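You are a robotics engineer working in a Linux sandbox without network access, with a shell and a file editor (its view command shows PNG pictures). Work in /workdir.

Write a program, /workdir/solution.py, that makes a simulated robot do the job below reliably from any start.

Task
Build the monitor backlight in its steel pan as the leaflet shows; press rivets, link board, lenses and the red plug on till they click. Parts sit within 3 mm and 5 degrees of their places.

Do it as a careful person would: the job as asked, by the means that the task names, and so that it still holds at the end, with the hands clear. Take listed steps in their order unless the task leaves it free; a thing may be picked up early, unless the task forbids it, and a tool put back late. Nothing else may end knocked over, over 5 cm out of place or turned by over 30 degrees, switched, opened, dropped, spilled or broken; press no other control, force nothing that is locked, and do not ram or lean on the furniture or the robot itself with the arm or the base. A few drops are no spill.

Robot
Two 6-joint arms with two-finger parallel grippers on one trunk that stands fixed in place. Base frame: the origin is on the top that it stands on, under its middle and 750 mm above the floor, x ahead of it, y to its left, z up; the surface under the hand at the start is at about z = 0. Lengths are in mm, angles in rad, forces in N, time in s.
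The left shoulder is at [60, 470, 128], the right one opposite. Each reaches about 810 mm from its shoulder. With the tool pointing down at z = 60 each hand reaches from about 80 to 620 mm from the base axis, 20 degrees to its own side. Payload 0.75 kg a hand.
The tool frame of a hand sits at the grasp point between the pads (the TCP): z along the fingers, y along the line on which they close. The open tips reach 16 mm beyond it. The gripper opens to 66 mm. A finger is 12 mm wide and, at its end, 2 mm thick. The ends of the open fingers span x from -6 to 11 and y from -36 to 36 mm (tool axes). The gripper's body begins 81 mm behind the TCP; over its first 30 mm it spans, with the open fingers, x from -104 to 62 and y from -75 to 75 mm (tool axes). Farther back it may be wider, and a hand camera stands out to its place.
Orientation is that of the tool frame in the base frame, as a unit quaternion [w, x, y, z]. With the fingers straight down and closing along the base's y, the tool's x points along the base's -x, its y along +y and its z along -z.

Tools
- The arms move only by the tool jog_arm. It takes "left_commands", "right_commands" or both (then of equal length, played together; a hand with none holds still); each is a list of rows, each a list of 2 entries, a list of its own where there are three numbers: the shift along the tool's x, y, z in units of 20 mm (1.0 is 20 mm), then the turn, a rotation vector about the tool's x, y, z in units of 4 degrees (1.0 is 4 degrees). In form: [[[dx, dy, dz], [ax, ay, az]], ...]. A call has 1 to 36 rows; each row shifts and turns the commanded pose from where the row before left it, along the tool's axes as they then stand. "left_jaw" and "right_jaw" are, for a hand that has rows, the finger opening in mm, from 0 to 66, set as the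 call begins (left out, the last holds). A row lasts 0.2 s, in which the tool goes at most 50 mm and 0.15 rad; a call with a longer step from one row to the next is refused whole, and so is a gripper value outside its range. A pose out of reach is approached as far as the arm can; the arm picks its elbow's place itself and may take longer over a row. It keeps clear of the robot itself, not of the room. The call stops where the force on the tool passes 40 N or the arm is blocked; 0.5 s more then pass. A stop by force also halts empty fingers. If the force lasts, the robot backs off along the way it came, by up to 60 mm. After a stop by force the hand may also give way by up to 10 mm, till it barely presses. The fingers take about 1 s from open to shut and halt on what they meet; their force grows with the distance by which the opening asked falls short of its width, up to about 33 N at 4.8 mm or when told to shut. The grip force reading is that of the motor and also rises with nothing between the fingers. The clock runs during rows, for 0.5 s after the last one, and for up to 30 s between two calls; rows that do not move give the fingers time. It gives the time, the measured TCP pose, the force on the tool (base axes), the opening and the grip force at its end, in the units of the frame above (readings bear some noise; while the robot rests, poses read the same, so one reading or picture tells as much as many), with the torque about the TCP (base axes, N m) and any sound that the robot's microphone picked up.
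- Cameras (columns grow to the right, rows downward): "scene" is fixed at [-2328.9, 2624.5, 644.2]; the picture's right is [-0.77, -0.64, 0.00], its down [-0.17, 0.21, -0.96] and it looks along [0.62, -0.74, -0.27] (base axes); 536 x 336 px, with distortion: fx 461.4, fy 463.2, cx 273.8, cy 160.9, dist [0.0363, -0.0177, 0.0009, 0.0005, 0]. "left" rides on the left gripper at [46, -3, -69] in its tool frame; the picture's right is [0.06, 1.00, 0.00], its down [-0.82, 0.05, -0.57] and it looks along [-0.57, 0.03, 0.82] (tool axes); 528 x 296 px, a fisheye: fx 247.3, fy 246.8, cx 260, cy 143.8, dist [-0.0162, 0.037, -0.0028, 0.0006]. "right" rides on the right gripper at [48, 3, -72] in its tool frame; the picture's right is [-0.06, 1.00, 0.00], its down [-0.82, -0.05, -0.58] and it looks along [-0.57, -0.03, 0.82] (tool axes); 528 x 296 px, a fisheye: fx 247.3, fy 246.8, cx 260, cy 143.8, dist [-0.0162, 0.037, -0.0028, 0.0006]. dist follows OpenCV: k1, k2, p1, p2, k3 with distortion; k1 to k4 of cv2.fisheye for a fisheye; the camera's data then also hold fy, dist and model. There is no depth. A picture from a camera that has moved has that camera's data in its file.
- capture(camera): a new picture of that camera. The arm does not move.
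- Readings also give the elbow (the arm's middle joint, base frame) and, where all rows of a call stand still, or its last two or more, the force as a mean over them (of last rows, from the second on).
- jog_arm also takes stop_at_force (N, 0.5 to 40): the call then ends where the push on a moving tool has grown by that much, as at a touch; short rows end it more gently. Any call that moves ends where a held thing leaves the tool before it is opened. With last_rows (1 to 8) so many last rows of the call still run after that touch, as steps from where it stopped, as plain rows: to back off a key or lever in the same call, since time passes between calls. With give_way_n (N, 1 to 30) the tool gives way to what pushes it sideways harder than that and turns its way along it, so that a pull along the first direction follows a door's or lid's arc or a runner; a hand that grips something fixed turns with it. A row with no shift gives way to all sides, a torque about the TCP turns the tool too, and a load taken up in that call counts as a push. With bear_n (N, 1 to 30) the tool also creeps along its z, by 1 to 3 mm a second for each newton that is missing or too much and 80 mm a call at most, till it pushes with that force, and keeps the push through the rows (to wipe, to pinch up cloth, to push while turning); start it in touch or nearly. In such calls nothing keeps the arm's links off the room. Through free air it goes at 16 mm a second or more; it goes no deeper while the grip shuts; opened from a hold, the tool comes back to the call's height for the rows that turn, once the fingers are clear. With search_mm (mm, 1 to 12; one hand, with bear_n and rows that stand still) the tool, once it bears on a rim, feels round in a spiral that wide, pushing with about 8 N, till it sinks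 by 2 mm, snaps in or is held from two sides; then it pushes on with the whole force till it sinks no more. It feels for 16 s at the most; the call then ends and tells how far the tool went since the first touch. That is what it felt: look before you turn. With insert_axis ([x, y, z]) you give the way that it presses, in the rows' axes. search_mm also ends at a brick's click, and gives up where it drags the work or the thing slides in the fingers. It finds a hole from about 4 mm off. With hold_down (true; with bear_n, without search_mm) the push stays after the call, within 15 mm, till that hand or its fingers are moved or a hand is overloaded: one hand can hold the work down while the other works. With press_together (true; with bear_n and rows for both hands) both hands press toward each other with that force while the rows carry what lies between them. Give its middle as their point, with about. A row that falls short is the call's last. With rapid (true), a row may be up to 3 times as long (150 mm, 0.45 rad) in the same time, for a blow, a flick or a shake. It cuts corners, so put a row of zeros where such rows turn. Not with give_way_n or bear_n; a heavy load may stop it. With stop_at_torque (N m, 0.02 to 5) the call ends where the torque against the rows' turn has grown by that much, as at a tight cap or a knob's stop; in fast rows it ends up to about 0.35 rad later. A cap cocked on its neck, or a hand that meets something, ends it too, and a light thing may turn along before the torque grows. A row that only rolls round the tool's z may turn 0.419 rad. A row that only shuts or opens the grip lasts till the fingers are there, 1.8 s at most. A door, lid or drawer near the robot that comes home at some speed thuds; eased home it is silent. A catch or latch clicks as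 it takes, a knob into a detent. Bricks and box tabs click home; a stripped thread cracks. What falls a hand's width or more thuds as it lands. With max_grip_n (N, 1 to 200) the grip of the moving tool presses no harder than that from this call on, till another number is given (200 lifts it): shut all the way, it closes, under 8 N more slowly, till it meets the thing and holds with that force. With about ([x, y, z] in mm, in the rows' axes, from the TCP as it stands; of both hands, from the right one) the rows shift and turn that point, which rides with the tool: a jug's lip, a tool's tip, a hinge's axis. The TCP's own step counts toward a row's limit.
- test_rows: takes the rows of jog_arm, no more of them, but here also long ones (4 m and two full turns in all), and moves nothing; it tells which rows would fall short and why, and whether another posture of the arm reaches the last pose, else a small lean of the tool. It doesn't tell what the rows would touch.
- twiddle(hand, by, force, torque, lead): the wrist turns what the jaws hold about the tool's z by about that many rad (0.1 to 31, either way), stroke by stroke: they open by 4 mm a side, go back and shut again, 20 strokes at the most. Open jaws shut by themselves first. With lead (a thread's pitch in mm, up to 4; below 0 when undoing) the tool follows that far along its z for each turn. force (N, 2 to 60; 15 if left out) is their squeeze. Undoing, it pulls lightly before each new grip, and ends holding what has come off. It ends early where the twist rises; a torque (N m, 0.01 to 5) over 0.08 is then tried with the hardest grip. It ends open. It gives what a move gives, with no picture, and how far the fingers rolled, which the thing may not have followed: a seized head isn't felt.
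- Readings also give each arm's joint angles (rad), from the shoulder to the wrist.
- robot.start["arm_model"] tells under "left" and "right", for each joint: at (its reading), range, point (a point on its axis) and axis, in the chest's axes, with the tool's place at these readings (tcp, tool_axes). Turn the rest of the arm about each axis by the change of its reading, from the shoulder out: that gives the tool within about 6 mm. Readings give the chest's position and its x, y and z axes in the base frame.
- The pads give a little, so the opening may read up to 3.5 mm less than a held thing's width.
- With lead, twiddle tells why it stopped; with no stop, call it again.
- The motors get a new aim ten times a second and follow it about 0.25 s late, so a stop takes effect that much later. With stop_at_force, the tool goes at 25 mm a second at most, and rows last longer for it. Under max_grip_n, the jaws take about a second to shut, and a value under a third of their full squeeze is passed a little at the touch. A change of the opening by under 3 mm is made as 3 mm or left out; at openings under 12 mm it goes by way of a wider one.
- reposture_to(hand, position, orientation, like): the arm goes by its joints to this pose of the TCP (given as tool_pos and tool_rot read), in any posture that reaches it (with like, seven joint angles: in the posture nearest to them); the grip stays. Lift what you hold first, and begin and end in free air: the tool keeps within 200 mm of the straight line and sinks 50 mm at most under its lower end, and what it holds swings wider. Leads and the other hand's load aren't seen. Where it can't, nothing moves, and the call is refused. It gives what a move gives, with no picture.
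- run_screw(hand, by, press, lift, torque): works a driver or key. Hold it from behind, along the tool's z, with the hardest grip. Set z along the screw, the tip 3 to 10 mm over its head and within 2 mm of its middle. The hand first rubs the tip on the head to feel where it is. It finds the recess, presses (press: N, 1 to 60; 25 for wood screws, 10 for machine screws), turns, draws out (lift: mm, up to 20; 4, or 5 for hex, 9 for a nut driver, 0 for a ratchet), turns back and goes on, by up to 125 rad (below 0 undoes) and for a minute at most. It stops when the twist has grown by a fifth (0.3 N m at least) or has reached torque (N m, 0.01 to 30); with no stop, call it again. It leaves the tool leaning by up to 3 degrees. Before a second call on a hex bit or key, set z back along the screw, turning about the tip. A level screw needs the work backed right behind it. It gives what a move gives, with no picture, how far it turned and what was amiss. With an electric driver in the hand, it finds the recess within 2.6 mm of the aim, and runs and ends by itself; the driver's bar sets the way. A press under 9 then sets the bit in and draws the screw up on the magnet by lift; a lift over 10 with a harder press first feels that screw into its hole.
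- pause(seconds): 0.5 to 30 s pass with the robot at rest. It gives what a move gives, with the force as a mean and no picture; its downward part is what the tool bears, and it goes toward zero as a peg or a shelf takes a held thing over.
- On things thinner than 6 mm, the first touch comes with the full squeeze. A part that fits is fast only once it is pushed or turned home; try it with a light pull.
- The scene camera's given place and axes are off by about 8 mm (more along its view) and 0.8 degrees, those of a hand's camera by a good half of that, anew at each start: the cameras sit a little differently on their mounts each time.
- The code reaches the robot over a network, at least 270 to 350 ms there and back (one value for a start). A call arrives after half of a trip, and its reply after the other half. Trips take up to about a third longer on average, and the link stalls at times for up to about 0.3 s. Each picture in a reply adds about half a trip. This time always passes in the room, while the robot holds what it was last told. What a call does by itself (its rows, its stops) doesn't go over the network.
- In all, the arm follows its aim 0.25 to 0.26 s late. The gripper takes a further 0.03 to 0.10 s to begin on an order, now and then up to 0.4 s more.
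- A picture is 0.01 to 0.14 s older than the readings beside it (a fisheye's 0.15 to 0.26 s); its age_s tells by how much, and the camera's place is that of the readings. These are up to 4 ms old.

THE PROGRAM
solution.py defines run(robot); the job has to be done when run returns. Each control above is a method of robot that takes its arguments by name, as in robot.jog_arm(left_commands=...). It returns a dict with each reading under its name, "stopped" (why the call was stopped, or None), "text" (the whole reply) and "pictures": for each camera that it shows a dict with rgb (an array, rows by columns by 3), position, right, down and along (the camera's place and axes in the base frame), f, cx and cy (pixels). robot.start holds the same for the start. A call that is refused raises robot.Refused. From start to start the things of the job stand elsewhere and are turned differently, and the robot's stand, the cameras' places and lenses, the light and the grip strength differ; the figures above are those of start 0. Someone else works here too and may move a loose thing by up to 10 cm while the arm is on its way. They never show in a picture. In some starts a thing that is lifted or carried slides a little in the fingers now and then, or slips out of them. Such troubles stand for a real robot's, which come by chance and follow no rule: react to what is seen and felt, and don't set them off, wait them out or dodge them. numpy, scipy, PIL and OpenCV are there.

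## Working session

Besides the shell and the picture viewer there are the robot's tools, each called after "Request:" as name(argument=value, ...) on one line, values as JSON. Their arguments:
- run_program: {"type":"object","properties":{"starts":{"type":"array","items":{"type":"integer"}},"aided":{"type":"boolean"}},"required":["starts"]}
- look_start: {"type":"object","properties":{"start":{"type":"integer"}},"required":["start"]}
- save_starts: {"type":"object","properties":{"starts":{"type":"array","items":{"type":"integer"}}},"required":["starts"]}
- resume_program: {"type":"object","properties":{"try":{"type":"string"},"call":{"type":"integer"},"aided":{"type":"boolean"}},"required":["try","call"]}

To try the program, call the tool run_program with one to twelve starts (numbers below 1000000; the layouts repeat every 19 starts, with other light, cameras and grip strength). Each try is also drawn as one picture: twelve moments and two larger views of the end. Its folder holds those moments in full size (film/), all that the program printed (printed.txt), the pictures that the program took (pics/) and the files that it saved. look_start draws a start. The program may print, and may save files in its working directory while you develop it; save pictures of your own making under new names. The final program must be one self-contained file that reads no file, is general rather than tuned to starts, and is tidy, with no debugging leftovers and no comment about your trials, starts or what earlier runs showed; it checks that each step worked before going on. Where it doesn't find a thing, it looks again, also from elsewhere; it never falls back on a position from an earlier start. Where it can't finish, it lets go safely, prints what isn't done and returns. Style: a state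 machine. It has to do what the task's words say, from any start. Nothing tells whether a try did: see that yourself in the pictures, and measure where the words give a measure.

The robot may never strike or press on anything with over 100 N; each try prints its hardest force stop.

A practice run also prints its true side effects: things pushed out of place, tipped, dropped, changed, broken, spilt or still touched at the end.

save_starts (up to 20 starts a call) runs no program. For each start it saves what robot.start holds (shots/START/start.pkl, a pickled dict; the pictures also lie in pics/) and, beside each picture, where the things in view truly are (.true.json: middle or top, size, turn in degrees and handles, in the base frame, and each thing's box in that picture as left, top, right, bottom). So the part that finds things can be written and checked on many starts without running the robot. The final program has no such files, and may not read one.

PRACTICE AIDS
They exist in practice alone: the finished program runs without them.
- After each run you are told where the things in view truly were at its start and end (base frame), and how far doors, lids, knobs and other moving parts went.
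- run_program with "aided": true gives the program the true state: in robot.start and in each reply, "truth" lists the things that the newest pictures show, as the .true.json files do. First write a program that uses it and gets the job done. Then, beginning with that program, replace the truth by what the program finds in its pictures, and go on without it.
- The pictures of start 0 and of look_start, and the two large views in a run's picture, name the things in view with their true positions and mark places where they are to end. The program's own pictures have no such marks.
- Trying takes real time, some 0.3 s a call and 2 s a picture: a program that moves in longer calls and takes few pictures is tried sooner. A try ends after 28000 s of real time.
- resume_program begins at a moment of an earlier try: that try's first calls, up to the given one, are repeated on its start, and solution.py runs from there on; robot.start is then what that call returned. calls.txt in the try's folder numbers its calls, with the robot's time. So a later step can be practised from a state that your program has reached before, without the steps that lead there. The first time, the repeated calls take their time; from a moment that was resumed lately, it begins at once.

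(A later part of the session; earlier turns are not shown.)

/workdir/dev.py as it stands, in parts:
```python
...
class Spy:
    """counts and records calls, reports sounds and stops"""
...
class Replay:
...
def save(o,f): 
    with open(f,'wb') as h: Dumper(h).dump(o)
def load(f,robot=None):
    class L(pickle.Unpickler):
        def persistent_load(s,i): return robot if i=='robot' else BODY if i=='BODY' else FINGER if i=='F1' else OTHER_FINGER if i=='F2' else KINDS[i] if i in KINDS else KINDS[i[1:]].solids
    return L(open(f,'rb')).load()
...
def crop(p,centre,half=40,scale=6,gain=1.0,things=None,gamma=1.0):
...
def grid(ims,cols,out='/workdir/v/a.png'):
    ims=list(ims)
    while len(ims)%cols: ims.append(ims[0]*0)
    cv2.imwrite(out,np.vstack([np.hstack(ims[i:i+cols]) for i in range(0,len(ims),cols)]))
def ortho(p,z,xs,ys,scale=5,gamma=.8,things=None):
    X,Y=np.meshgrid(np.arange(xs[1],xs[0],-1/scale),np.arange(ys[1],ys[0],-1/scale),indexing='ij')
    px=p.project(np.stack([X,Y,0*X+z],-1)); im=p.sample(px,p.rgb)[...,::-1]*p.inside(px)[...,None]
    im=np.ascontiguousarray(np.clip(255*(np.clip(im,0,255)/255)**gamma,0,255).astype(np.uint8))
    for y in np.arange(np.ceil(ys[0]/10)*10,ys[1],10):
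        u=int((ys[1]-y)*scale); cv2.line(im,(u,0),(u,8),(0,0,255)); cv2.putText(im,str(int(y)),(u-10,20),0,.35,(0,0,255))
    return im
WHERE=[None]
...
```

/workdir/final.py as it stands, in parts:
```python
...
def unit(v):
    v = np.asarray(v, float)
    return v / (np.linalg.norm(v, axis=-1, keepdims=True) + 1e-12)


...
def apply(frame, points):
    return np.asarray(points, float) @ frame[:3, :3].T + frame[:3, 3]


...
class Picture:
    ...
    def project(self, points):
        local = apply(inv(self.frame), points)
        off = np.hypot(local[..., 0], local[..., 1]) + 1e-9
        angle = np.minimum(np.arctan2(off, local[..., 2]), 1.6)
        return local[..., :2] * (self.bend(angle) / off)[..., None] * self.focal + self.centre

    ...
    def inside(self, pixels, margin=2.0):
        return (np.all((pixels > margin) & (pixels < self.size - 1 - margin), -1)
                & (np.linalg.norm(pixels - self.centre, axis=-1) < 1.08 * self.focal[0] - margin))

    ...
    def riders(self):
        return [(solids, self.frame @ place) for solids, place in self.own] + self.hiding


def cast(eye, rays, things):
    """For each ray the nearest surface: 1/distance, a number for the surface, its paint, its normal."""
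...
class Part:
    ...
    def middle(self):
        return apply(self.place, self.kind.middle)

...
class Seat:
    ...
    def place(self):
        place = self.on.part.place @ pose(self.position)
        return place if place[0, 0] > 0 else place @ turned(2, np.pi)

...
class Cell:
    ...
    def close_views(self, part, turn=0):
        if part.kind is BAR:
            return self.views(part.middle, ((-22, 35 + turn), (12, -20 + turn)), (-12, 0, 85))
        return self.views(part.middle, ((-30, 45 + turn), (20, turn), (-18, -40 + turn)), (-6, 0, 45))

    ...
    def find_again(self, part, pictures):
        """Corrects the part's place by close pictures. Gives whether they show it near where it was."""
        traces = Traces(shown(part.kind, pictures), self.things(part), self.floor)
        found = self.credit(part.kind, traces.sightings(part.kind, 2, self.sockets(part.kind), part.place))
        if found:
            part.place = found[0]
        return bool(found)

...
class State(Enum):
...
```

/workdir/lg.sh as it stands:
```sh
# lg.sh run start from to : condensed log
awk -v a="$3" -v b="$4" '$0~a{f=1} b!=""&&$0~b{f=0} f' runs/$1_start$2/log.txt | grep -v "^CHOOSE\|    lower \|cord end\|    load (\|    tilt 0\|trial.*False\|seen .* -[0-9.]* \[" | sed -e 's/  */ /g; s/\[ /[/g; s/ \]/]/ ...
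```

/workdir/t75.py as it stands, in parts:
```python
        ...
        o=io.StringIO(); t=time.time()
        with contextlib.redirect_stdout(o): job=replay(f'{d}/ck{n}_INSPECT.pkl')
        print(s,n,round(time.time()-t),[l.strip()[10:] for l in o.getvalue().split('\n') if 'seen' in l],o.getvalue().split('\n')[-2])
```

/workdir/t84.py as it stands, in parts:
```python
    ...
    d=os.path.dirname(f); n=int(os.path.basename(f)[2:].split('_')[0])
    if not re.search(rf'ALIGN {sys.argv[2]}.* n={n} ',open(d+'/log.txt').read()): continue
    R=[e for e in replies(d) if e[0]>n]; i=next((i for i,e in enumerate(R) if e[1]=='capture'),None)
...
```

View /workdir/v/a.png

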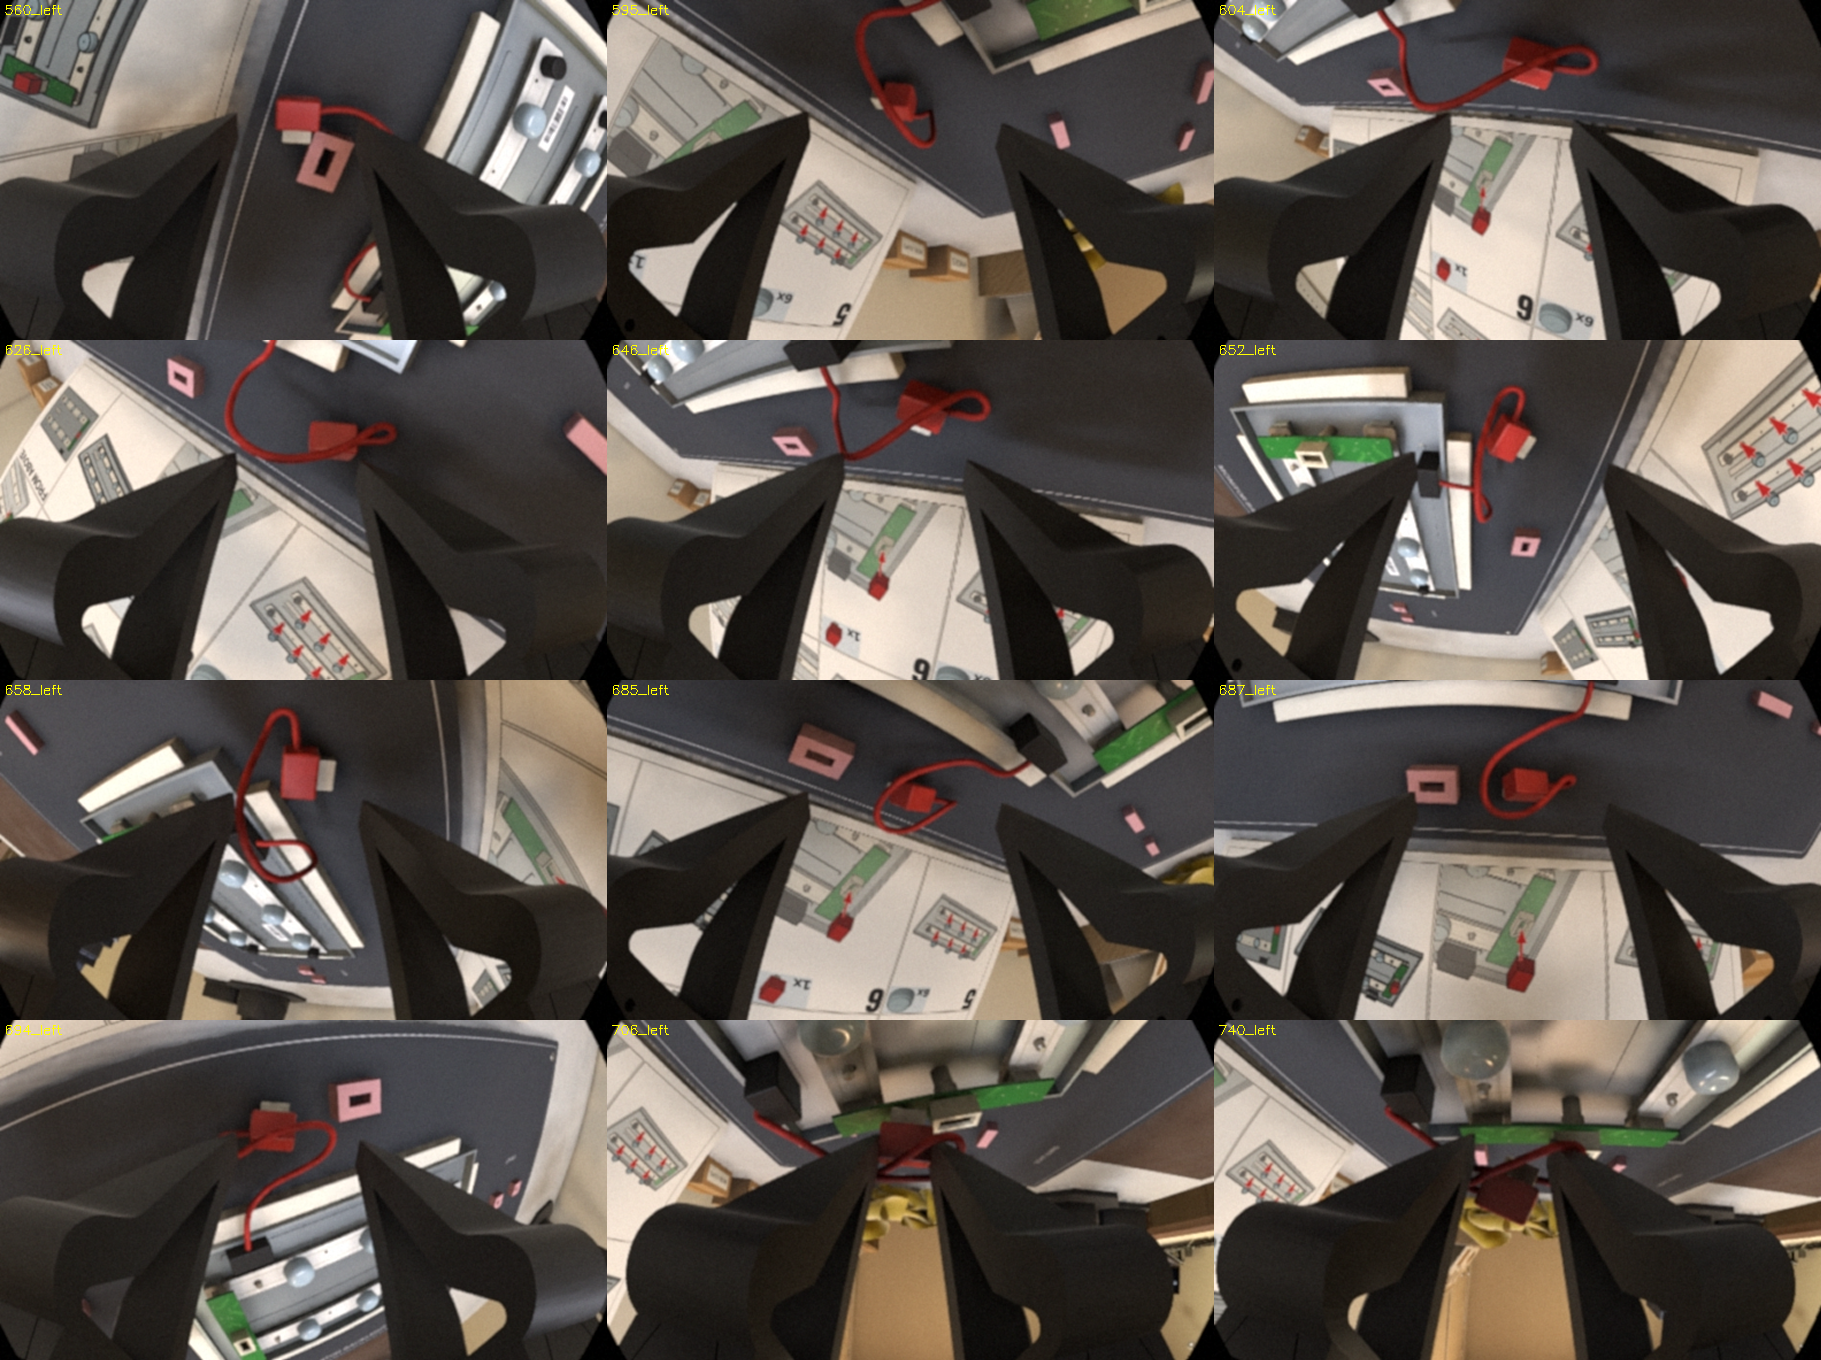

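```bash
cd /workdir; sed -n 72,160p dev.py; cat src/c_shapes.py
```

```text
    T=lay.things(s%19); O=np.array([t['centre'] for t in T if 'pan' in t['name']][0],float); O[2]=0
    return [(k,np.array(t['centre'])-O,t) for t in T for k,n in ((RIVET,'rivet'),(LINK,'link'),(LENS,'lens'),(PLUG,'plug')) if n in t['name']]
def show(arm,tag='',ref=None):
    t=arm.tip; print(tag,(t[:3,3]-(0 if ref is None else ref[:3,3])).round(2),'w',arm.opening,'F',arm.reading('wrist_force'))
def crop(p,centre,half=40,scale=6,gain=1.0,things=None,gamma=1.0):
    u,v=p.project(np.array(centre,float)); hx,hy=(half,half) if np.isscalar(half) else half
    M=np.array([[scale,0,(hx-u)*scale],[0,scale,(hy-v)*scale]],float)
    im=cv2.warpAffine(p.rgb[...,::-1].copy(),M,(int(2*hx*scale),int(2*hy*scale)),flags=cv2.INTER_CUBIC)
    im=np.clip(255*(np.clip(im*gain,0,255)/255)**gamma,0,255).astype(np.uint8)
    if things:
        pts=edge_points(p,things,4/scale)[0]; eye=p.frame[:3,3]
        near=cast(eye,unit(pts-eye),list(things)+p.riders())[0]; pts=pts[near*(np.linalg.norm(pts-eye,axis=1)-.6)<1]
        for x,y in p.project(pts)@M[:,:2].T+M[:,2]:
            if 0<=x<im.shape[1]-1 and 0<=y<im.shape[0]-1: im[int(round(y)),int(round(x))]=(0,255,0)
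    return im
def grid(ims,cols,out='/workdir/v/a.png'):
    ims=list(ims)
    while len(ims)%cols: ims.append(ims[0]*0)
    cv2.imwrite(out,np.vstack([np.hstack(ims[i:i+cols]) for i in range(0,len(ims),cols)]))
def ortho(p,z,xs,ys,scale=5,gamma=.8,things=None):
    X,Y=np.meshgrid(np.arange(xs[1],xs[0],-1/scale),np.arange(ys[1],ys[0],-1/scale),indexing='ij')
    px=p.project(np.stack([X,Y,0*X+z],-1)); im=p.sample(px,p.rgb)[...,::-1]*p.inside(px)[...,None]
    im=np.ascontiguousarray(np.clip(255*(np.clip(im,0,255)/255)**gamma,0,255).astype(np.uint8))
    for y in np.arange(np.ceil(ys[0]/10)*10,ys[1],10):
        u=int((ys[1]-y)*scale); cv2.line(im,(u,0),(u,8),(0,0,255)); cv2.putText(im,str(int(y)),(u-10,20),0,.35,(0,0,255))
    return im
WHERE=[None]
def start_number(): return int((WHERE[0] or os.getcwd()).split('start')[-1].split('_')[0])
def origin():
    import lay
    return np.array([t['centre'] for t in lay.things(start_number()%19) if 'pan' in t['name']][0],float)*[1,1,0]
def true_of(c,part,near=None):
    """(true middle - believed middle, true tilt, true yaw) from the newest picture's truth"""
    word={'link board':'link','light bar':'bar'}.get(part.kind.name,part.kind.name); near=part.middle if near is None else near
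    T=[t for t in c.link.robot.truth or [] if word in t['name'] and 'centre' in t]
    if not T: return None
    t=min(T,key=lambda t:norm(t['centre']-origin()-near)); return t['centre']-origin()-near,t.get('tilt'),t.get('yaw')
def surveys():
    fs=glob.glob('/workdir/runs/019_start*/at41.pkl')+glob.glob('/workdir/runs/020_start*/at41.pkl')+glob.glob('/workdir/runs/027_start*/at41.pkl')
    return sorted(((int(f.split('start')[1].split('/')[0]),f) for f in fs),key=lambda e:e[0]%19)
_layout=layout
def layout(s):
    extra={9:[(LENS,np.array([106,-106,12.]),{'yaw':0}),(RIVET,np.array([94,-66,13.]),{'yaw':48})],10:[(LENS,np.array([104,-34,12.]),{'yaw':0})],15:[(RIVET,np.array([141,-118,13.]),{'yaw':13})],16:[(RIVET,np.array([95,-102,13.]),{'yaw':-9})]}
    return _layout(s)+extra.get(s%19,[])

import functools
@functools.lru_cache(None)
def _origin(s):
    import lay
    return np.array([t['centre'] for t in lay.things(s%19) if 'pan' in t['name']][0],float)*[1,1,0]
def origin(): return _origin(start_number())
SHORT=dict(CALIBRATE='',SURVEY='S',CHOOSE='',INSPECT='i',GRASP='g',LAY='L',ALIGN='a',FIT='f',PUSH='u',LINE_UP='~',CHECK='c',PRESS='P',AUDIT='A',RECOVER='R',GIVE_UP='X',FINISH='.')
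TRAIL=[]
def hook(saving=True,until=None):
    for st in State:
        def wrapped(job,st=st,f=getattr(Job,st.name.lower())):
            r=job.cell.link.robot; t0=time.process_time()
            if until and until(job,st): raise SystemExit
            if saving and st not in (State.CALIBRATE,State.SURVEY,State.CHOOSE): save((job,st),f'ck{r.n}_{st.name}.pkl')
            print(f"{st.name} {job.part.kind.name if job.part and st not in (State.CHOOSE,State.SURVEY) else ''} n={r.n} t={r.clock}",flush=True); TRAIL.append(SHORT[st.name])
            out=f(job)
            if st is State.CHOOSE and out is State.INSPECT: TRAIL.append(' '+{BAR:'B',RIVET:'R',LINK:'K',LENS:'L',PLUG:'P'}[job.part.kind]+':')
            if st in (State.INSPECT,State.ALIGN,State.CHECK) and job.part:
                p=job.part; e=true_of(job.cell,p); print('    belief',p.middle.round(1),'tilt',round(np.arccos(np.clip(p.place[2,2],-1,1))/DEG),'truth',e and e[0].round(1),e and e[1],f'cpu {time.process_time()-t0:.1f}')
            if st is State.SURVEY: print('    parts',*[f"{p.kind.name[:4]}({p.middle[0]:.0f},{p.middle[1]:.0f})" for p in job.cell.parts if not p.seated],f'cpu {time.process_time()-t0:.1f}')
            return out
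        setattr(Job,st.name.lower(),wrapped)
    _missed=Search.missed
    def missed(s,o): TRAIL.append('-'); return _missed(s,o)
    Search.missed=missed
def harness(robot,ck=None,until=None):
    import traceback
    out=sys.stdout; sys.stdout=open('log.txt','w'); t0=time.time(); err=''
    robot=Spy(robot,int(os.path.basename(ck)[2:].split('_')[0]) if ck else 0,True); hook(True,until)
    try:
        if ck: job,st=load(ck,robot); job.run(st)
        else: job=Job(robot); job.run()
    except SystemExit: pass
    except Exception: err=traceback.format_exc(); print(err)
    sys.stdout.close(); sys.stdout=out
    print(''.join(TRAIL),f'| {sum(bool(s.part) for s in job.seats)}/12',*robot.events,f'cpu {time.process_time():.0f} real {time.time()-t0:.0f}',err[-500:])
def replay(ck,states=1):
    d=os.path.dirname(ck); WHERE[0]=d; n=int(os.path.basename(ck)[2:].split('_')[0]); robot=Spy(Replay(d,n),n); job,st=load(ck,robot)
    job.seen=[]; _look=Cell.look
    def look(c,a): p=_look(c,a); job.seen.append(p); return p
    Cell.look=look
    for _ in range(states): st=getattr(job,st.name.lower())(); print('->',st)
    Cell.look=_look
    return job
from b_vision import *
# ---------------------------------------------------------------- shapes (mm)
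# The kit's frame has its origin on the table under the pan's middle, x away from the robot, y to its left.

BOARD_TOP, BOARD_X, BOARD_Y = 7.0, 160.0, 320.0
RIB_X, RIB_TOP, BAR_LEVEL = 34.0, 13.8, 15.0
PIN_Y, BOSS_Y, BLADE_Y = 70.0, -88.0, 92.0
LED_YS = (46.0, -6.0, -58.0)
REST_YS, REST_TOP = (185.0, 250.0), 15.0
RIVET_HOLDERS, PLUG_HOLDER, HOLDER_TOP = ((-20.0, -250.0), (-20.0, -200.0)), (122.1, 0.0), 15.7


def kit_shape():
    """What is fixed: table, board, the pan's jig and the holders."""
    top = BOARD_TOP
    solids = [box((-330, 600), (-600, 700), (-5, 0), "table", False),
              box((-BOARD_X, BOARD_X), (-BOARD_Y, BOARD_Y), (0, top), "board"),
              peg(140, -300, 6, top - 0.1, top + 0.2, "line"),
              box((113.1, 131.1), (-12.8, 12.8), (top, HOLDER_TOP), "pink"),
              box((119.4, 124.8), (-6.5, 6.5), (HOLDER_TOP - 0.1, HOLDER_TOP + 0.02), "hole")]
    for x, y in RIVET_HOLDERS:
        solids += [box((x - 8.8, x + 8.8), (y - 8.8, y + 8.8), (top, HOLDER_TOP), "pink"),
                   box((x - 2.4, x + 2.4), (y - 2.4, y + 2.4), (HOLDER_TOP - 0.1, HOLDER_TOP + 0.02), "hole")]
    for s in (-1, 1):
        solids += [box((s * 68.9, s * 80.7), (-91.9, 91.9), (top, 15.6), "cream"),
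                   box((-50.9, 50.9), (s * 115.9, s * 127.6), (top, 15.6), "cream"),
                   box((s * 152.5, s * 153.4), (-312, 312), (top - 0.1, top + 0.02), "line"),
                   box((-152, 152), (s * 312.5, s * 313.4), (top - 0.1, top + 0.02), "line")]
        solids += [box((s * 46, s * 54), (y - 15, y + 15), (top, REST_TOP), "pink") for y in REST_YS]
    return solids


def pan_shape():
    """The pan, which has a millimetre of play in its jig."""
    top, floor, rim = BOARD_TOP, 10.5, 18.3
    solids = [box((-67, 67), (-114, 114), (top, floor), "steel", False),
              peg(0, BLADE_Y, 3.9, floor, 18.2, "cream"), peg(0, BLADE_Y, 1.6, 18.2, 23.8, "cream"),
              box((-5.65, 5.65), (-90, -50), (floor - 0.1, floor + 0.02), "white"),
              box((54.2, 65.6), (59.3, 80.6), (floor, 25.6), "black")]
    for s in (-1, 1):
        for heights, tracked in (((floor, rim), True), ((top, floor), False)):
            solids += [box((s * 65.85, s * 68), (-115, 115), heights, "steel", tracked),
                       box((-68, 68), (s * 112.85, s * 115), heights, "steel", tracked)]
        x = s * RIB_X
        solids += [box((x - 5.5, x + 5.5), (-83, 99.4), (floor, RIB_TOP), "steel"),
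                   peg(x, BOSS_Y, 5.5, floor, RIB_TOP, "steel"),
                   peg(x, BOSS_Y, 1.9, RIB_TOP - 0.1, RIB_TOP + 0.02, "hole"),
                   peg(x, PIN_Y, 1.7, RIB_TOP, 21.3, "steel")]
    return solids


def bar_shape():
    """Origin under its middle, y toward the brass blade."""
    solids = [box((-9.2, 9.2), (-100, 100), (0, 3), "white"),
              box((-2.9, 2.9), (BLADE_Y - 1.1, BLADE_Y + 1.1), (3, 8.5), "brass")]
    solids += [peg(0, y, 2.1, 2.9, 3.02, "hole") for y in (PIN_Y, BOSS_Y)]
    for y in LED_YS:
        solids += [peg(0, y, 3.85, 3, 5.1, "white"), box((-1.6, 1.6), (y - 1.6, y + 1.6), (6, 6.12), "yellow")]
    return solids


def rivet_shape():
    """Origin under the head, z up through it."""
    return [peg(0, 0, 5.8, 0, 9, "black"), lathe(0, 0, [(1.6, -7), (2.2, -6), (2.2, 0)], "black")]


def link_shape():
    """Origin under the middle of the green board, x along it, z toward the plug's socket."""
    solids = [box((-44, 44), (-8, 8), (0, 1.9), "green"), box((-9.1, 9.1), (-5.4, 5.4), (1.9, 9.8), "cream"),
              box((-6.5, 6.5), (-2.7, 2.7), (9.7, 9.82), "hole"), peg(0, 0, 4.7, -6.9, 0, "cream")]
    return solids + [box((x - 6.1, x + 6.1), (-4.5, 4.5), (-7, 0), "cream") for x in (-RIB_X, RIB_X)]


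def lens_shape():
    """Origin in the middle of its flat side, which has the hole; z toward the dome."""
    return [lathe(0, 0, [(8.4, 0), (8.4, 7.3), (7.9, 8.0), (6.5, 9.0), (3.5, 10)], "lens"),
            peg(0, 0, 4.15, -0.02, 0.1, "lens")]


def plug_shape():
    """Origin where the nose leaves the body, z away from the nose, x toward the cord."""
    return [box((-8.9, 8.9), (-5.5, 5.5), (0, 12.7), "red"), box((-6.1, 6.1), (-2.1, 2.1), (-6.8, 0), "cream")]


def finger_shape():
    """The finger on the +y side, shut. Origin between the fingers' ends, axes those of the tool."""
    def block(profile, ys):
        return [(x, y, z) for x, z in profile for y in ys]
    waist = block(((12.8, -40), (-19.2, -40)), (3.93, 19.4))
    return [Solid(block(((4.95, 0), (-4.95, 0)), (-0.05, 1.6)) + waist, "finger"),
            Solid(waist + block(((19, -56), (-31, -71)), (5, 24)), "finger", False),
            Solid(block(((18, -54), (24, -58), (26, -64), (24, -72), (16, -100), (-30, -100), (-31, -71)), (5, 27)),
                  "finger", False),
            Solid(block(((14, -73), (-28, -73), (14, -110), (-28, -110)), (7, 42)), "finger", False)]


KIT, FINGER = kit_shape(), finger_shape()
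OTHER_FINGER = [Solid(s.points * [1, -1, 1], "finger", s.tracked) for s in FINGER]


def fingers(opening):
    return [(FINGER, pose((0, opening / 2, 0))), (OTHER_FINGER, pose((0, -opening / 2, 0)))]
```

```bash
cd /workdir; cat > t90.py <<'E'
# cache the pictures of every plug inspection: /tmp/plug/{run}_{start}_{n}.pkl
import sys,re,io,contextlib
from dev import *
os.makedirs('/tmp/plug',exist_ok=True)
for d in sorted(glob.glob('/workdir/runs/03[12]_start*')):
    log=open(d+'/log.txt').read()
    for n in [int(x) for x in re.findall(r'^INSPECT plug n=(\d+)',log,re.M)][:6]:
        f=f'/tmp/plug/{d.split("/")[-1][:3]}_{d.split("start")[1]}_{n}.pkl'
        if os.path.exists(f): continue
        try:
            with contextlib.redirect_stdout(io.StringIO()):
                WHERE[0]=d; robot=Spy(Replay(d,n),n); job,st=load(f'{d}/ck{n}_INSPECT.pkl',robot)
                pics=job.cell.close_views(job.part,(0,0,40,-40)[job.visits[State.INSPECT]%4])
                ok=job.cell.find_again(job.part,pics)
            save((job,pics,ok),f); print(f[10:],int(d.split("start")[1])%19,ok,job.part.middle.round(0),job.part.place[:3,0].round(2),job.part.place[:3,2].round(2),flush=True)
        except Exception as e: print(f,'ERR',repr(e)[:80])
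E
time python3 t90.py
```

```text
031_100_943.pkl 5 True [132. 113.  13.] [-0.5   0.86  0.  ] [-0.86 -0.5  -0.01]
031_101_558.pkl 6 True [126.  76.  13.] [ 0.11  0.99 -0.01] [-0.99  0.11  0.01]
031_102_540.pkl 7 True [102.  15.  13.] [-0.39  0.92 -0.  ] [-0.92 -0.39  0.01]
031_103_733.pkl 8 True [ 51. 142.  13.] [0.95 0.31 0.04] [-0.31  0.95  0.01]
031_106_458.pkl 11 True [ 55. 139.  13.] [ 0.04 -1.   -0.02] [1.   0.04 0.04]
031_106_499.pkl 11 True [114.  42.  15.] [-0.12  0.98  0.16] [-0.99 -0.12  0.01]
031_106_539.pkl 11 False [-1. 92. 38.] [ 1.  0. -0.] [ 0. -0.  1.]
031_106_567.pkl 11 True [34. 65. 27.] [0.69 0.64 0.33] [-0.72  0.67  0.21]
031_107_602.pkl 12 True [140. -14.  13.] [-0.97 -0.25 -0.01] [ 0.25 -0.97  0.02]
031_107_641.pkl 12 True [111. 108.  18.] [ 0.27  0.86 -0.43] [-0.82  0.44  0.36]
031_107_662.pkl 12 True [108. 106.  18.] [-0.01  0.88 -0.47] [-0.91  0.19  0.37]
031_107_683.pkl 12 True [105.  99.  17.] [ 0.07  0.91 -0.41] [-0.91  0.23  0.34]
031_107_704.pkl 12 True [95. 95. 14.] [ 0.37  0.92 -0.13] [-0.93  0.37  0.01]
031_107_742.pkl 12 True [115.  45.  16.] [-0.04  0.95 -0.32] [-0.75  0.18  0.64]
031_95_641.pkl 0 True [ 53. 140.  13.] [-1.   -0.05 -0.01] [ 0.05 -1.    0.01]
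031_95_687.pkl 0 True [116.  45.  17.] [ 0.1   0.9  -0.42] [-0.99  0.11  0.  ]
031_95_732.pkl 0 True [121.  40.  14.] [ 0.12  0.99 -0.02] [-0.86  0.12  0.49]
031_96_602.pkl 1 True [ 53. 141.  13.] [ 0.86 -0.52  0.01] [ 0.52  0.86 -0.01]
031_97_549.pkl 2 True [ 93. 137.  13.] [-0.75 -0.66 -0.  ] [ 0.66 -0.75  0.06]
031_97_587.pkl 2 True [ 77. 147.  15.] [ 0.6  -0.78  0.16] [0.79 0.61 0.02]
031_98_46.pkl 3 True [-5. 59. 16.] [-0.69 -0.73 -0.02] [-0.73  0.69  0.  ]
031_98_73.pkl 3 True [113.  42.  16.] [-0.17  0.92  0.34] [-0.98 -0.18 -0.  ]
031_98_506.pkl 3 True [113.  42.  16.] [-0.23  0.88  0.42] [-0.97 -0.25  0.01]
031_99_563.pkl 4 True [ 53. 141.  13.] [ 0.95 -0.3   0.01] [ 0.3   0.95 -0.01]
032_108_473.pkl 13 True [ 49. 140.  13.] [0.42 0.91 0.01] [-0.91  0.42  0.01]
032_109_46.pkl 14 True [-6. 58. 16.] [-0.64 -0.77 -0.01] [-0.77  0.64  0.01]
032_109_73.pkl 14 True [113.  39.  16.] [-0.15  0.94  0.31] [-0.99 -0.16  0.01]
032_109_593.pkl 14 True [112.  39.  16.] [-0.18  0.93  0.32] [-0.98 -0.19  0.01]
032_110_550.pkl 15 True [ 95. -28.  14.] [-0.35  0.93  0.08] [-0.93 -0.36  0.06]
032_111_499.pkl 16 True [116.  76.  13.] [-1.    0.05 -0.02] [-0.05 -1.    0.01]
032_112_46.pkl 17 True [-2. 53. 16.] [0.9  0.44 0.  ] [ 0.44 -0.9  -0.02]
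032_112_76.pkl 17 True [ 79. 149.  14.] [-0.86  0.51 -0.03] [-0.51 -0.85  0.14]
032_112_714.pkl 17 True [ 79. 147.  14.] [-0.83  0.56 -0.01] [-0.56 -0.82  0.15]
032_112_834.pkl 17 True [  8. 119.  25.] [-0.8 -0.6 -0. ] [ 0.4  -0.53  0.75]
032_112_840.pkl 17 True [  7. 118.  25.] [0.81 0.58 0.01] [ 0.37 -0.53  0.77]
032_112_877.pkl 17 True [ 10. 120.  23.] [ 0.81  0.57 -0.11] [ 0.58 -0.79  0.19]
032_113_578.pkl 18 True [113.  77.  13.] [0.68 0.73 0.01] [-0.73  0.68  0.02]
032_113_611.pkl 18 True [109. 105.  14.] [-1.   -0.04  0.  ] [-0.04  0.95  0.3 ]
032_114_567.pkl 0 True [ 52. 140.  13.] [-1.   -0.05 -0.  ] [ 0.05 -1.   -0.01]
032_114_604.pkl 0 True [100.  27.  21.] [-0.86 -0.35  0.38] [-0.49  0.31 -0.82]
032_114_610.pkl 0 True [77. 26. 21.] [-0.47 -0.88  0.02] [ 0.88 -0.47 -0.03]
032_114_616.pkl 0 True [60. 17. 27.] [-0.01 -0.71 -0.7 ] [-0.57  0.58 -0.58]
032_114_622.pkl 0 True [47.  9. 23.] [-0.47 -0.7   0.53] [-0.46  0.71  0.53]
032_114_628.pkl 0 False [47.  9. 23.] [-0.47 -0.7   0.53] [-0.46  0.71  0.53]
032_119_507.pkl 5 True [131. 114.  13.] [-0.49  0.87  0.01] [-0.87 -0.49 -0.  ]
032_119_560.pkl 5 True [ 1. 91. 42.] [ 1.   -0.01 -0.08] [ 0.08 -0.22  0.97]
032_122_477.pkl 8 True [ 51. 142.  13.] [0.95 0.3  0.03] [-0.3   0.95  0.01]
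032_122_524.pkl 8 False [-0. 91. 38.] [ 1.  0. -0.] [ 0. -0.  1.]
032_122_550.pkl 8 True [-14. 134.  17.] [ 0.98 -0.12  0.12] [ 0.15  0.96 -0.23]
032_123_483.pkl 9 True [108.  30.  13.] [0.84 0.54 0.01] [-0.54  0.84  0.01]
032_124_630.pkl 10 True [ 50. 141.  13.] [0.86 0.51 0.01] [-0.51  0.86  0.01]
032_126_500.pkl 12 True [139. -14.  13.] [-0.96 -0.26 -0.02] [ 0.26 -0.96  0.02]
032_126_545.pkl 12 True [115. 107.  16.] [ 0.45  0.84 -0.3 ] [-0.83  0.52  0.21]
032_126_566.pkl 12 True [108. 102.  18.] [-0.16  0.82 -0.54] [-0.82  0.19  0.54]
032_126_584.pkl 12 True [102.  96.  16.] [ 0.35  0.88 -0.31] [-0.89  0.42  0.18]
032_126_596.pkl 12 True [101.  96.  16.] [ 0.4   0.87 -0.29] [-0.88  0.45  0.16]
032_126_632.pkl 12 True [120.  45.  17.] [ 0.17  0.9  -0.41] [-0.68  0.41  0.61]
real	5m49.768s
user	5m46.582s
sys	0m1.608s
```

```bash
cd /workdir; cat > t91.py <<'E'
from dev import *
first={}
for f in sorted(glob.glob('/tmp/plug/*.pkl'),key=lambda f:int(f[:-4].split('_')[-1])):
    first.setdefault(int(f.split('_')[1])%19,f)
ims=[]
for l in sorted(first):
    job,pics,ok=load(first[l])
    p=max(pics,key=lambda p:p.inside(p.project(np.array([(x,y,14.) for x in range(40,150,10) for y in range(40,120,10)]))).sum()-sum(cast(p.frame[:3,3],unit(np.array([(x,y,14.) for x in range(40,150,10) for y in range(40,120,10)])-p.frame[:3,3]),p.riders())[0]>0))
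    im=ortho(p,15,(-30,170),(-40,180),1.7); cv2.putText(im,str(l),(5,330),0,.8,(0,255,255),2); ims.append(im)
grid(ims,5)
print(first)
E
python3 t91.py >/dev/null
```

```text
(no output)
```

View /workdir/v/a.png

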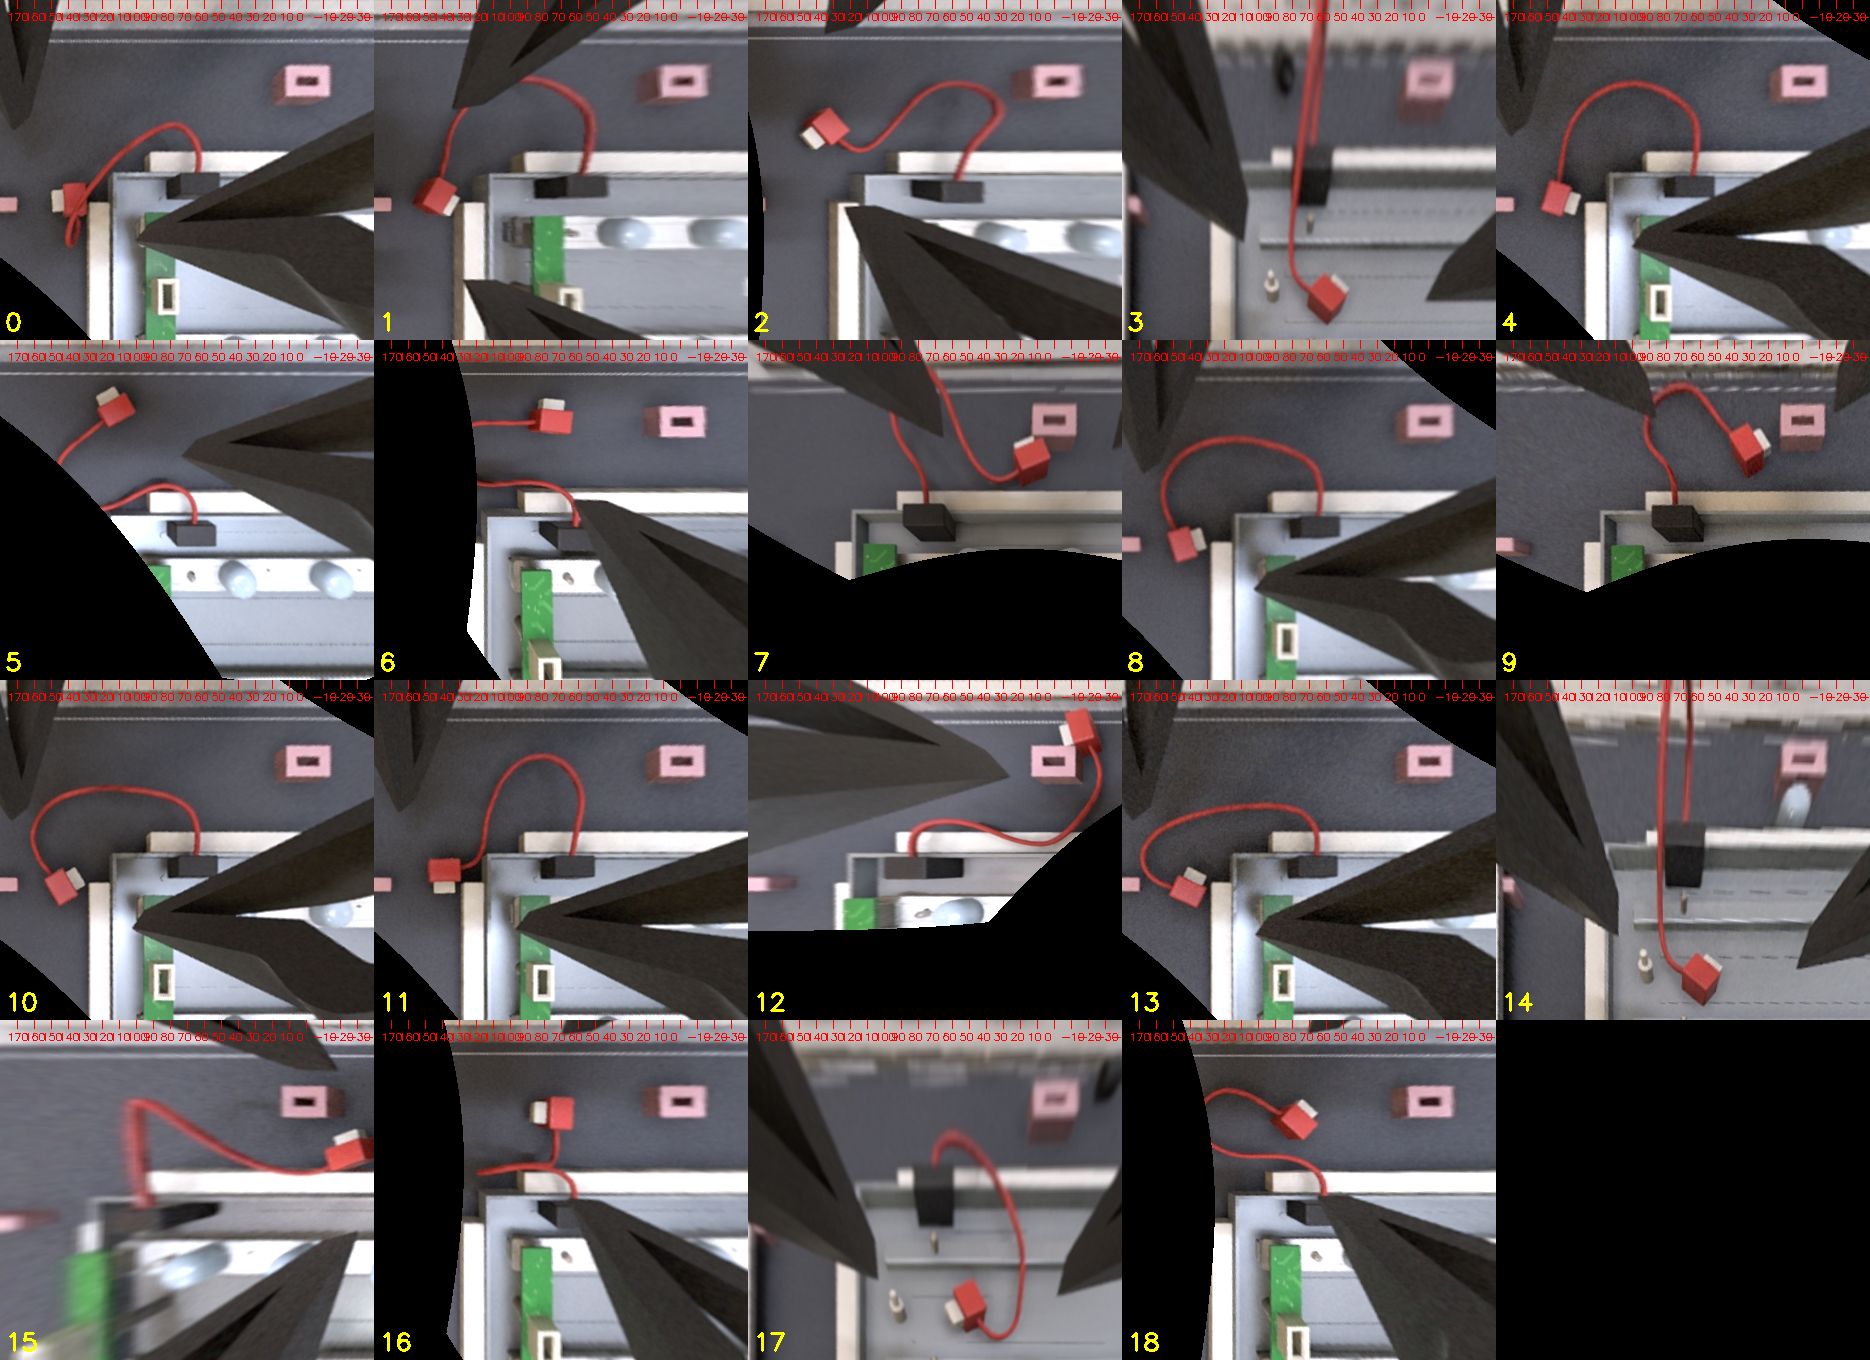

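```bash
cd /workdir; for s in 109 112 119 122; do echo "== $s"; awk '/^GRASP plug/{f=1} f' runs/032_start$s/log.txt | awk '/^(ALIGN|FIT|PUSH|CHECK|PRESS) plug/{p=1;printf "\n%s",$1" "$3;next} /^[A-Z]/{p=0} p&&/held|tap|push|trial|poke|belief|bearer/{printf " |%s",$0}' | sed -e 's/  */ /g; s/\[ /[/g; s/ \]/]/g; s/ cpu [0-9.]*//g; s/ False//g; s/off \[[^]]*\]//' | cut -c1-330; echo; done
```

```text
== 109

ALIGN n=617 | held 3 0.83 [-0.42 0.22 3.28 0.14 -0.46 -0.82] | bearer 0.65 500 [0.4 0.14 0.01]  | belief [2. 94.3 49.8] tilt 1 truth [0. -2.3 0.2] 1
FIT n=623 | tap [0. 0.] [-0.34 -0.5 8.17] [-0.46 0.24 6.25] | trial [-0.65 0.55 6.37] | tap [0.2 1.] [0.58 0.81 9.23] [0.22 0.86 5.93] | trial [0.16 0.62 5.89] | trial [0.14 0.16 5.62] | tap [0.2 -1.4] [0.09 -1.85 8.42] [-0.09 -1.79 5.52] | trial [-0.17 -1.87 5.62] | trial [-0.27 -2.17 5.63] | tap [-0.2 2.] [-0.12 2.05 10.62] [-
PUSH n=656 | push 16 [-0.16 2.59 5.02] | push 23 [-0.48 1.7 4.43] | push 30 [-0.15 0.45 3.1]
ALIGN n=659 | held 5 0.73 [-1.8 0. -0.86 0.42 -17.21 0.49] | bearer 0.75 500 [-1.49 0.29 -0.01]  | belief [4.2 93.4 58.9] tilt 17 truth [-0.2 -3.4 0.1] 15
FIT n=665 | tap [0. 0.] [-0.05 -0.11 7.67] [0.38 0.47 4.96]
PUSH n=670 | push 16 [0.35 0.49 5.2] | push 23 [0.43 0.25 5.24] | push 30 [0.39 -0.62 4.53]
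ALIGN n=673 | held 0 0.91 [-0.96 -0.24 -0.51 -0.2 -1.62 0.8] | bearer 0.62 476 [-0.69 0.22 -0.03]  | belief [-0.4 92.4 52.1] tilt 2 truth [-1.6 -2.4 0.9] 1
FIT n=679 | tap [0. 0.] [0.63 0.18 10.89] [0.66 0.95 5.07]
PUSH n=691 | push 16 [0.6 0.87 5.3] | push 23 [0.55 0.67 5.48] | push 30 [0.36 -0.06 5.02]
ALIGN n=694 | held 0 0.92 [-0.56 -0.25 -0.31 -0.2 -6.88 0.16] | bearer 0.73 469 [-0.6 0.26 -0.03]  | belief [0.5 91.8 56.] tilt 7 truth [-0.5 -2.8 1.] 7
FIT n=700 | tap [0. 0.] [-0.01 0.16 8.84] [-0.38 1.7 5.31] | trial [-0.56 1.69 3.78]
PUSH n=709 | push 16 [-0.48 1.28 3.64] | push 23 [-0.11 -0.84 0.31] | push 30 [-0.02 -2.14 -0.64]
CHECK n=715 | belief [0.4 91. 39.3] tilt 0 truth [-1.4 -1. 2.7] 9
PRESS n=716 | poke [0.8 -0.9 4.77] | poke 23 [0.11 2.5 0.01] True
CHECK n=736 | belief [0.3 91.4 38.2] tilt 0 truth [-1.3 -0.4 -0.2] 0

== 112

ALIGN n=735 | held 0 0.75 [0.82 -0.01 0.62 0.03 -5.26 -1.22] | bearer 0.63 129 [0.06 0.07 -0.]  | belief [8.4 100.2 49.8] tilt 5 truth [-0.4 -0.2 1.2] 5
FIT n=741 | tap [0. 0.] [6.4 4.16 11.24] [7.73 4.22 5.75] | trial [7.86 4.23 5.65] | trial [7.94 4.13 5.45] | tap [0. 0.] [4.73 2.81 11.82] [6.49 2.76 5.59] | trial [6.44 2.69 5.42] | trial [6.5 2.68 5.43] | tap [0. 0.] [4.12 3.44 11.76] [5.46 3.51 5.37] | trial [5.37 3.49 5.25]
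PUSH n=783 | push 16 [5.65 3.53 5.27] | push 23 [5.68 3.44 5.16] | push 30 [5.74 1.19 3.2]
ALIGN n=786 | held 4 0.71 [1.41 0.67 -0.78 -0.1 8.39 0.7] | bearer 0.66 175 [0.9 1.6 0.01]  | belief [2.1 95.8 53.] tilt 9 truth [-1.1 0.2 2.] 11
FIT n=792 | tap [0. 0.] [3.22 0.51 11.61] [4.49 0.86 7.03] | trial [4.98 0.87 4.93]
PUSH n=805 | push 16 [5.23 0.81 4.92] | push 23 [5.22 0.82 4.92] | push 30 [5.18 0.53 4.58]
ALIGN n=808 | held 0 0.54 [-1.06 0.26 -0.03 -0.3 -9.98 0.31] | bearer 0.75 147 [-2.05 -0.31 0.01]  | belief [2.1 95. 50.1] tilt 10 truth [-1.1 2. 2.9] 5
FIT n=814 | tap [0. 0.] [3.65 1.74 12.76] [5.09 1.62 7.39] | trial [6.37 1.83 2.88]
PUSH n=827 | push 16 [6.64 1.69 2.78] | push 23 [6.71 1.21 2.43] | push 30 [6.85 -3.22 -1.74]
CHECK n=833 | belief [-3. 93.4 37.9] tilt 0 truth [16. 8.6 17.1] 82
ALIGN n=959 | held 0 0.6 [-0.11 0.22 0.13 -0.1 -2.45 1.92] | bearer 0.61 153 [-0.03 -0.32 -0.]  | belief [-3.1 92.5 50.5] tilt 3 truth [0.1 -0.5 -1.5] 3
FIT n=964 | tap [0. 0.] [-0.03 -0.14 9.75] [0.72 0.06 7.17] | trial [-0.8 1.04 5.29]
PUSH n=969 | push 16 [-1.29 2.64 3.3] | push 23 [-1.27 4.15 1.59] | push 30 [-0.98 5.16 0.41]
CHECK n=975 | belief [-1.4 91.4 38.7] tilt 0 truth [-0.6 1.6 3.3] 5
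PRESS n=976 | poke [1.01 -0.79 5.31] | poke 23 [1.19 -1.46 0.51] True
CHECK n=989 | belief [-0.9 91.9 37.9] tilt 0 truth [-1.1 0.1 0.1] 0

== 119

ALIGN n=542 | held 0 0.79 [-0.29 0.02 0.86 0.13 -2.6 -0.34] | bearer 0.77 500 [-0.06 0.15 -0.]  | belief [1.4 94.5 51.5] tilt 3 truth [-0.4 -1.5 0.5] 1
FIT n=547 | tap [0. 0.] [-0.13 0.28 10.63] [-1.01 0.33 5.91] | trial [-0.86 -0.21 5.3] | trial [-0.84 -0.41 5.]
PUSH n=553 | push 16 [-0.52 -1.02 4.26] | push 23 [-0.26 -1.36 3.84] | push 30 [-0.21 -3.61 0.35]
CHECK n=559 | belief [-0.3 92.2 37.8] tilt 0 truth [0.3 -1.2 4.2] 12
ALIGN n=579 | held 0 0.74 [-0.45 -0.1 0.42 0.76 -1.33 -0.87] | bearer 0.88 326 [-0.02 -0.13 -0.03]  | belief [-0.1 91.1 50.] tilt 1 truth [-0.9 0.9 -0.] 5
FIT n=584 | tap [0. 0.] [0.29 0.4 9.64] [1.16 0.21 6.46] | trial [1.76 0.3 6.26] | tap [-0.2 -0.8] [0.07 -1.03 9.42] [1.66 -1.57 6.09] | trial [1.5 -1.51 5.86] | trial [1.25 -1.62 5.67] | tap [-0.2 1.2] [0.35 0.96 10.06] [1.54 0.48 5.76] | trial [1.64 0.48 5.66] | trial [1.54 0.48 5.56] | tap [-0.4 -0.4] [0.45 -0.98 10.25] [-0.3
PUSH n=611 | push 16 [-0.41 -0.07 3.33] | push 23 [-0.44 -0.14 -0.25] True
CHECK n=616 | belief [-0.4 91.9 37.8] tilt 0 truth [-0.6 0.1 0.2] 0

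== 122

ALIGN n=496 | held 0 0.87 [1.99 0.02 0.05 -0.15 -1.86 0.54] | bearer 0.91 173 [0.16 -0.06 -0.01]  | belief [1.3 94.8 50.6] tilt 1 truth [-0.3 0.2 -0.6] 3
FIT n=501 | tap [0. 0.] [-0.51 -0.08 10.48] [-1.13 -0.87 6.07] | trial [-1.12 -0.88 5.96] | trial [-0.84 -1.23 5.53] | tap [0.2 0.8] [0.68 0.87 10.41] [0.05 1.03 6.53] | trial [-0.16 0.79 6.41] | tap [0.2 -1.] [0.42 -0.66 9.78] [-0.14 -0.47 6.15] | trial [-0.22 -0.54 6.05] | trial [-0.37 -4.05 2.2]
PUSH n=518 | push 16 [-0.4 -5.75 0.41] | push 23 [-0.84 -8.79 -4.52]
CHECK n=523 | belief [-0.1 91.4 38.] tilt 0 truth [-0.9 -1.4 5.] 23
ALIGN n=571 | held 0 0.81 [-0.28 0.19 -0.4 0.26 0.6 -0.72] | bearer 0.98 166 [0.02 0. -0.03]  | belief [0.8 92. 50.6] tilt 1 truth [-0.8 -0. 0.4] 2
FIT n=576 | tap [0. 0.] [-0.29 0.38 9.65] [-0.43 0.29 5.96] | trial [0.22 0.43 4.41]
PUSH n=582 | push 16 [0.12 0.42 2.94] | push 23 [0.23 0.04 -0.23] True
CHECK n=587 | belief [-0.4 91.6 37.9] tilt 0 truth [-0.6 0.4 0.1] 1
```

```bash
cd /workdir; cat > t92.py <<'E'
import sys
from dev import *
ims=[]
for name in sys.argv[1:]:
    job,pics,ok=load(f'/tmp/plug/{name}.pkl'); pl=job.part.place
    for p in pics[:3]:
        im=crop(p,job.part.middle,(50,36),4,gamma=.8)
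        u,v=p.project(job.part.middle)
        for x in (10.5,12,13.5,15):
            a,b=p.project(apply(pl,(x,0,6.35))); cv2.circle(im,(int((a-u+50)*4),int((b-v+36)*4)),2,(0,255,0),-1)
        cv2.putText(im,name,(5,15),0,.5,(0,255,255)); ims.append(im)
grid(ims,3)
E
python3 t92.py 031_98_46 032_112_46 032_112_714 032_113_611 032_109_593; grep -h "cord end" runs/032_start11[23]/log.txt | tr '\n' ' ' | sed 's/  */ /g'; grep -n "def is_red" -A6 src/b_vision.py
```

```text
 cord end [np.float64(0.02631578947368421), np.float64(0.02631578947368421)] cord end [np.float64(0.5), np.float64(0.5)] cord end [np.float64(0.07142857142857142), np.float64(0.1)] cord end [np.float64(0.029411764705882353), np.float64(0.027777777777777776)] cord end [np.float64(0.65), np.float64(0.16666666666666666)] cord end [np.float64(0.025), np.float64(0.29545454545454547)] cord end [np.float64(0.125), np.float64(0.5)] cord end [np.float64(0.375), np.float64(0.15625)] cord end [np.float64(0.7), np.float64(0.16666666666666666)] cord end [np.float64(0.46875), np.float64(0.34615384615384615)] cord end [np.float64(0.5666666666666667), np.float64(0.6818181818181818)] cord end [np.float64(0.07894736842105263), np.float64(0.3055555555555556)] cord end [np.float64(0.35), np.float64(0.05555555555555555)] cord end [np.float64(0.02631578947368421), np.float64(0.1388888888888889)] cord end [np.float64(0.9444444444444444), np.float64(0.1)] cord end [np.float64(0.03571428571428571), np.float64(0.16666666666666666)] cord end [np.float64(0.16666666666666666), np.float64(0.03571428571428571)] cord end [np.float64(0.20833333333333334), np.float64(0.1875)] cord end [np.float64(0.1875), np.float64(0.20833333333333334)] cord end [np.float64(0.025), np.float64(0.4722222222222222)] cord end [np.float64(0.5), np.float64(0.5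)] cord end [np.float64(0.5), np.float64(0.5)] cord end [np.float64(0.02631578947368421), np.float64(0.025)] cord end [np.float64(0.4722222222222222), np.float64(0.027777777777777776)] cord end [np.float64(0.6904761904761905), np.float64(0.03125)] cord end [np.float64(0.325), np.float64(0.28125)] cord end [np.float64(0.325), np.float64(0.40625)] 20:def is_red(rgb):
21-    return rgb[..., 1] + 12 < 0.52 * (rgb[..., 0] + 12)
22-
23-
24-class Solid:
25-    """A convex body. Faces that meet at a shallow angle count as one smooth surface."""
26-
```

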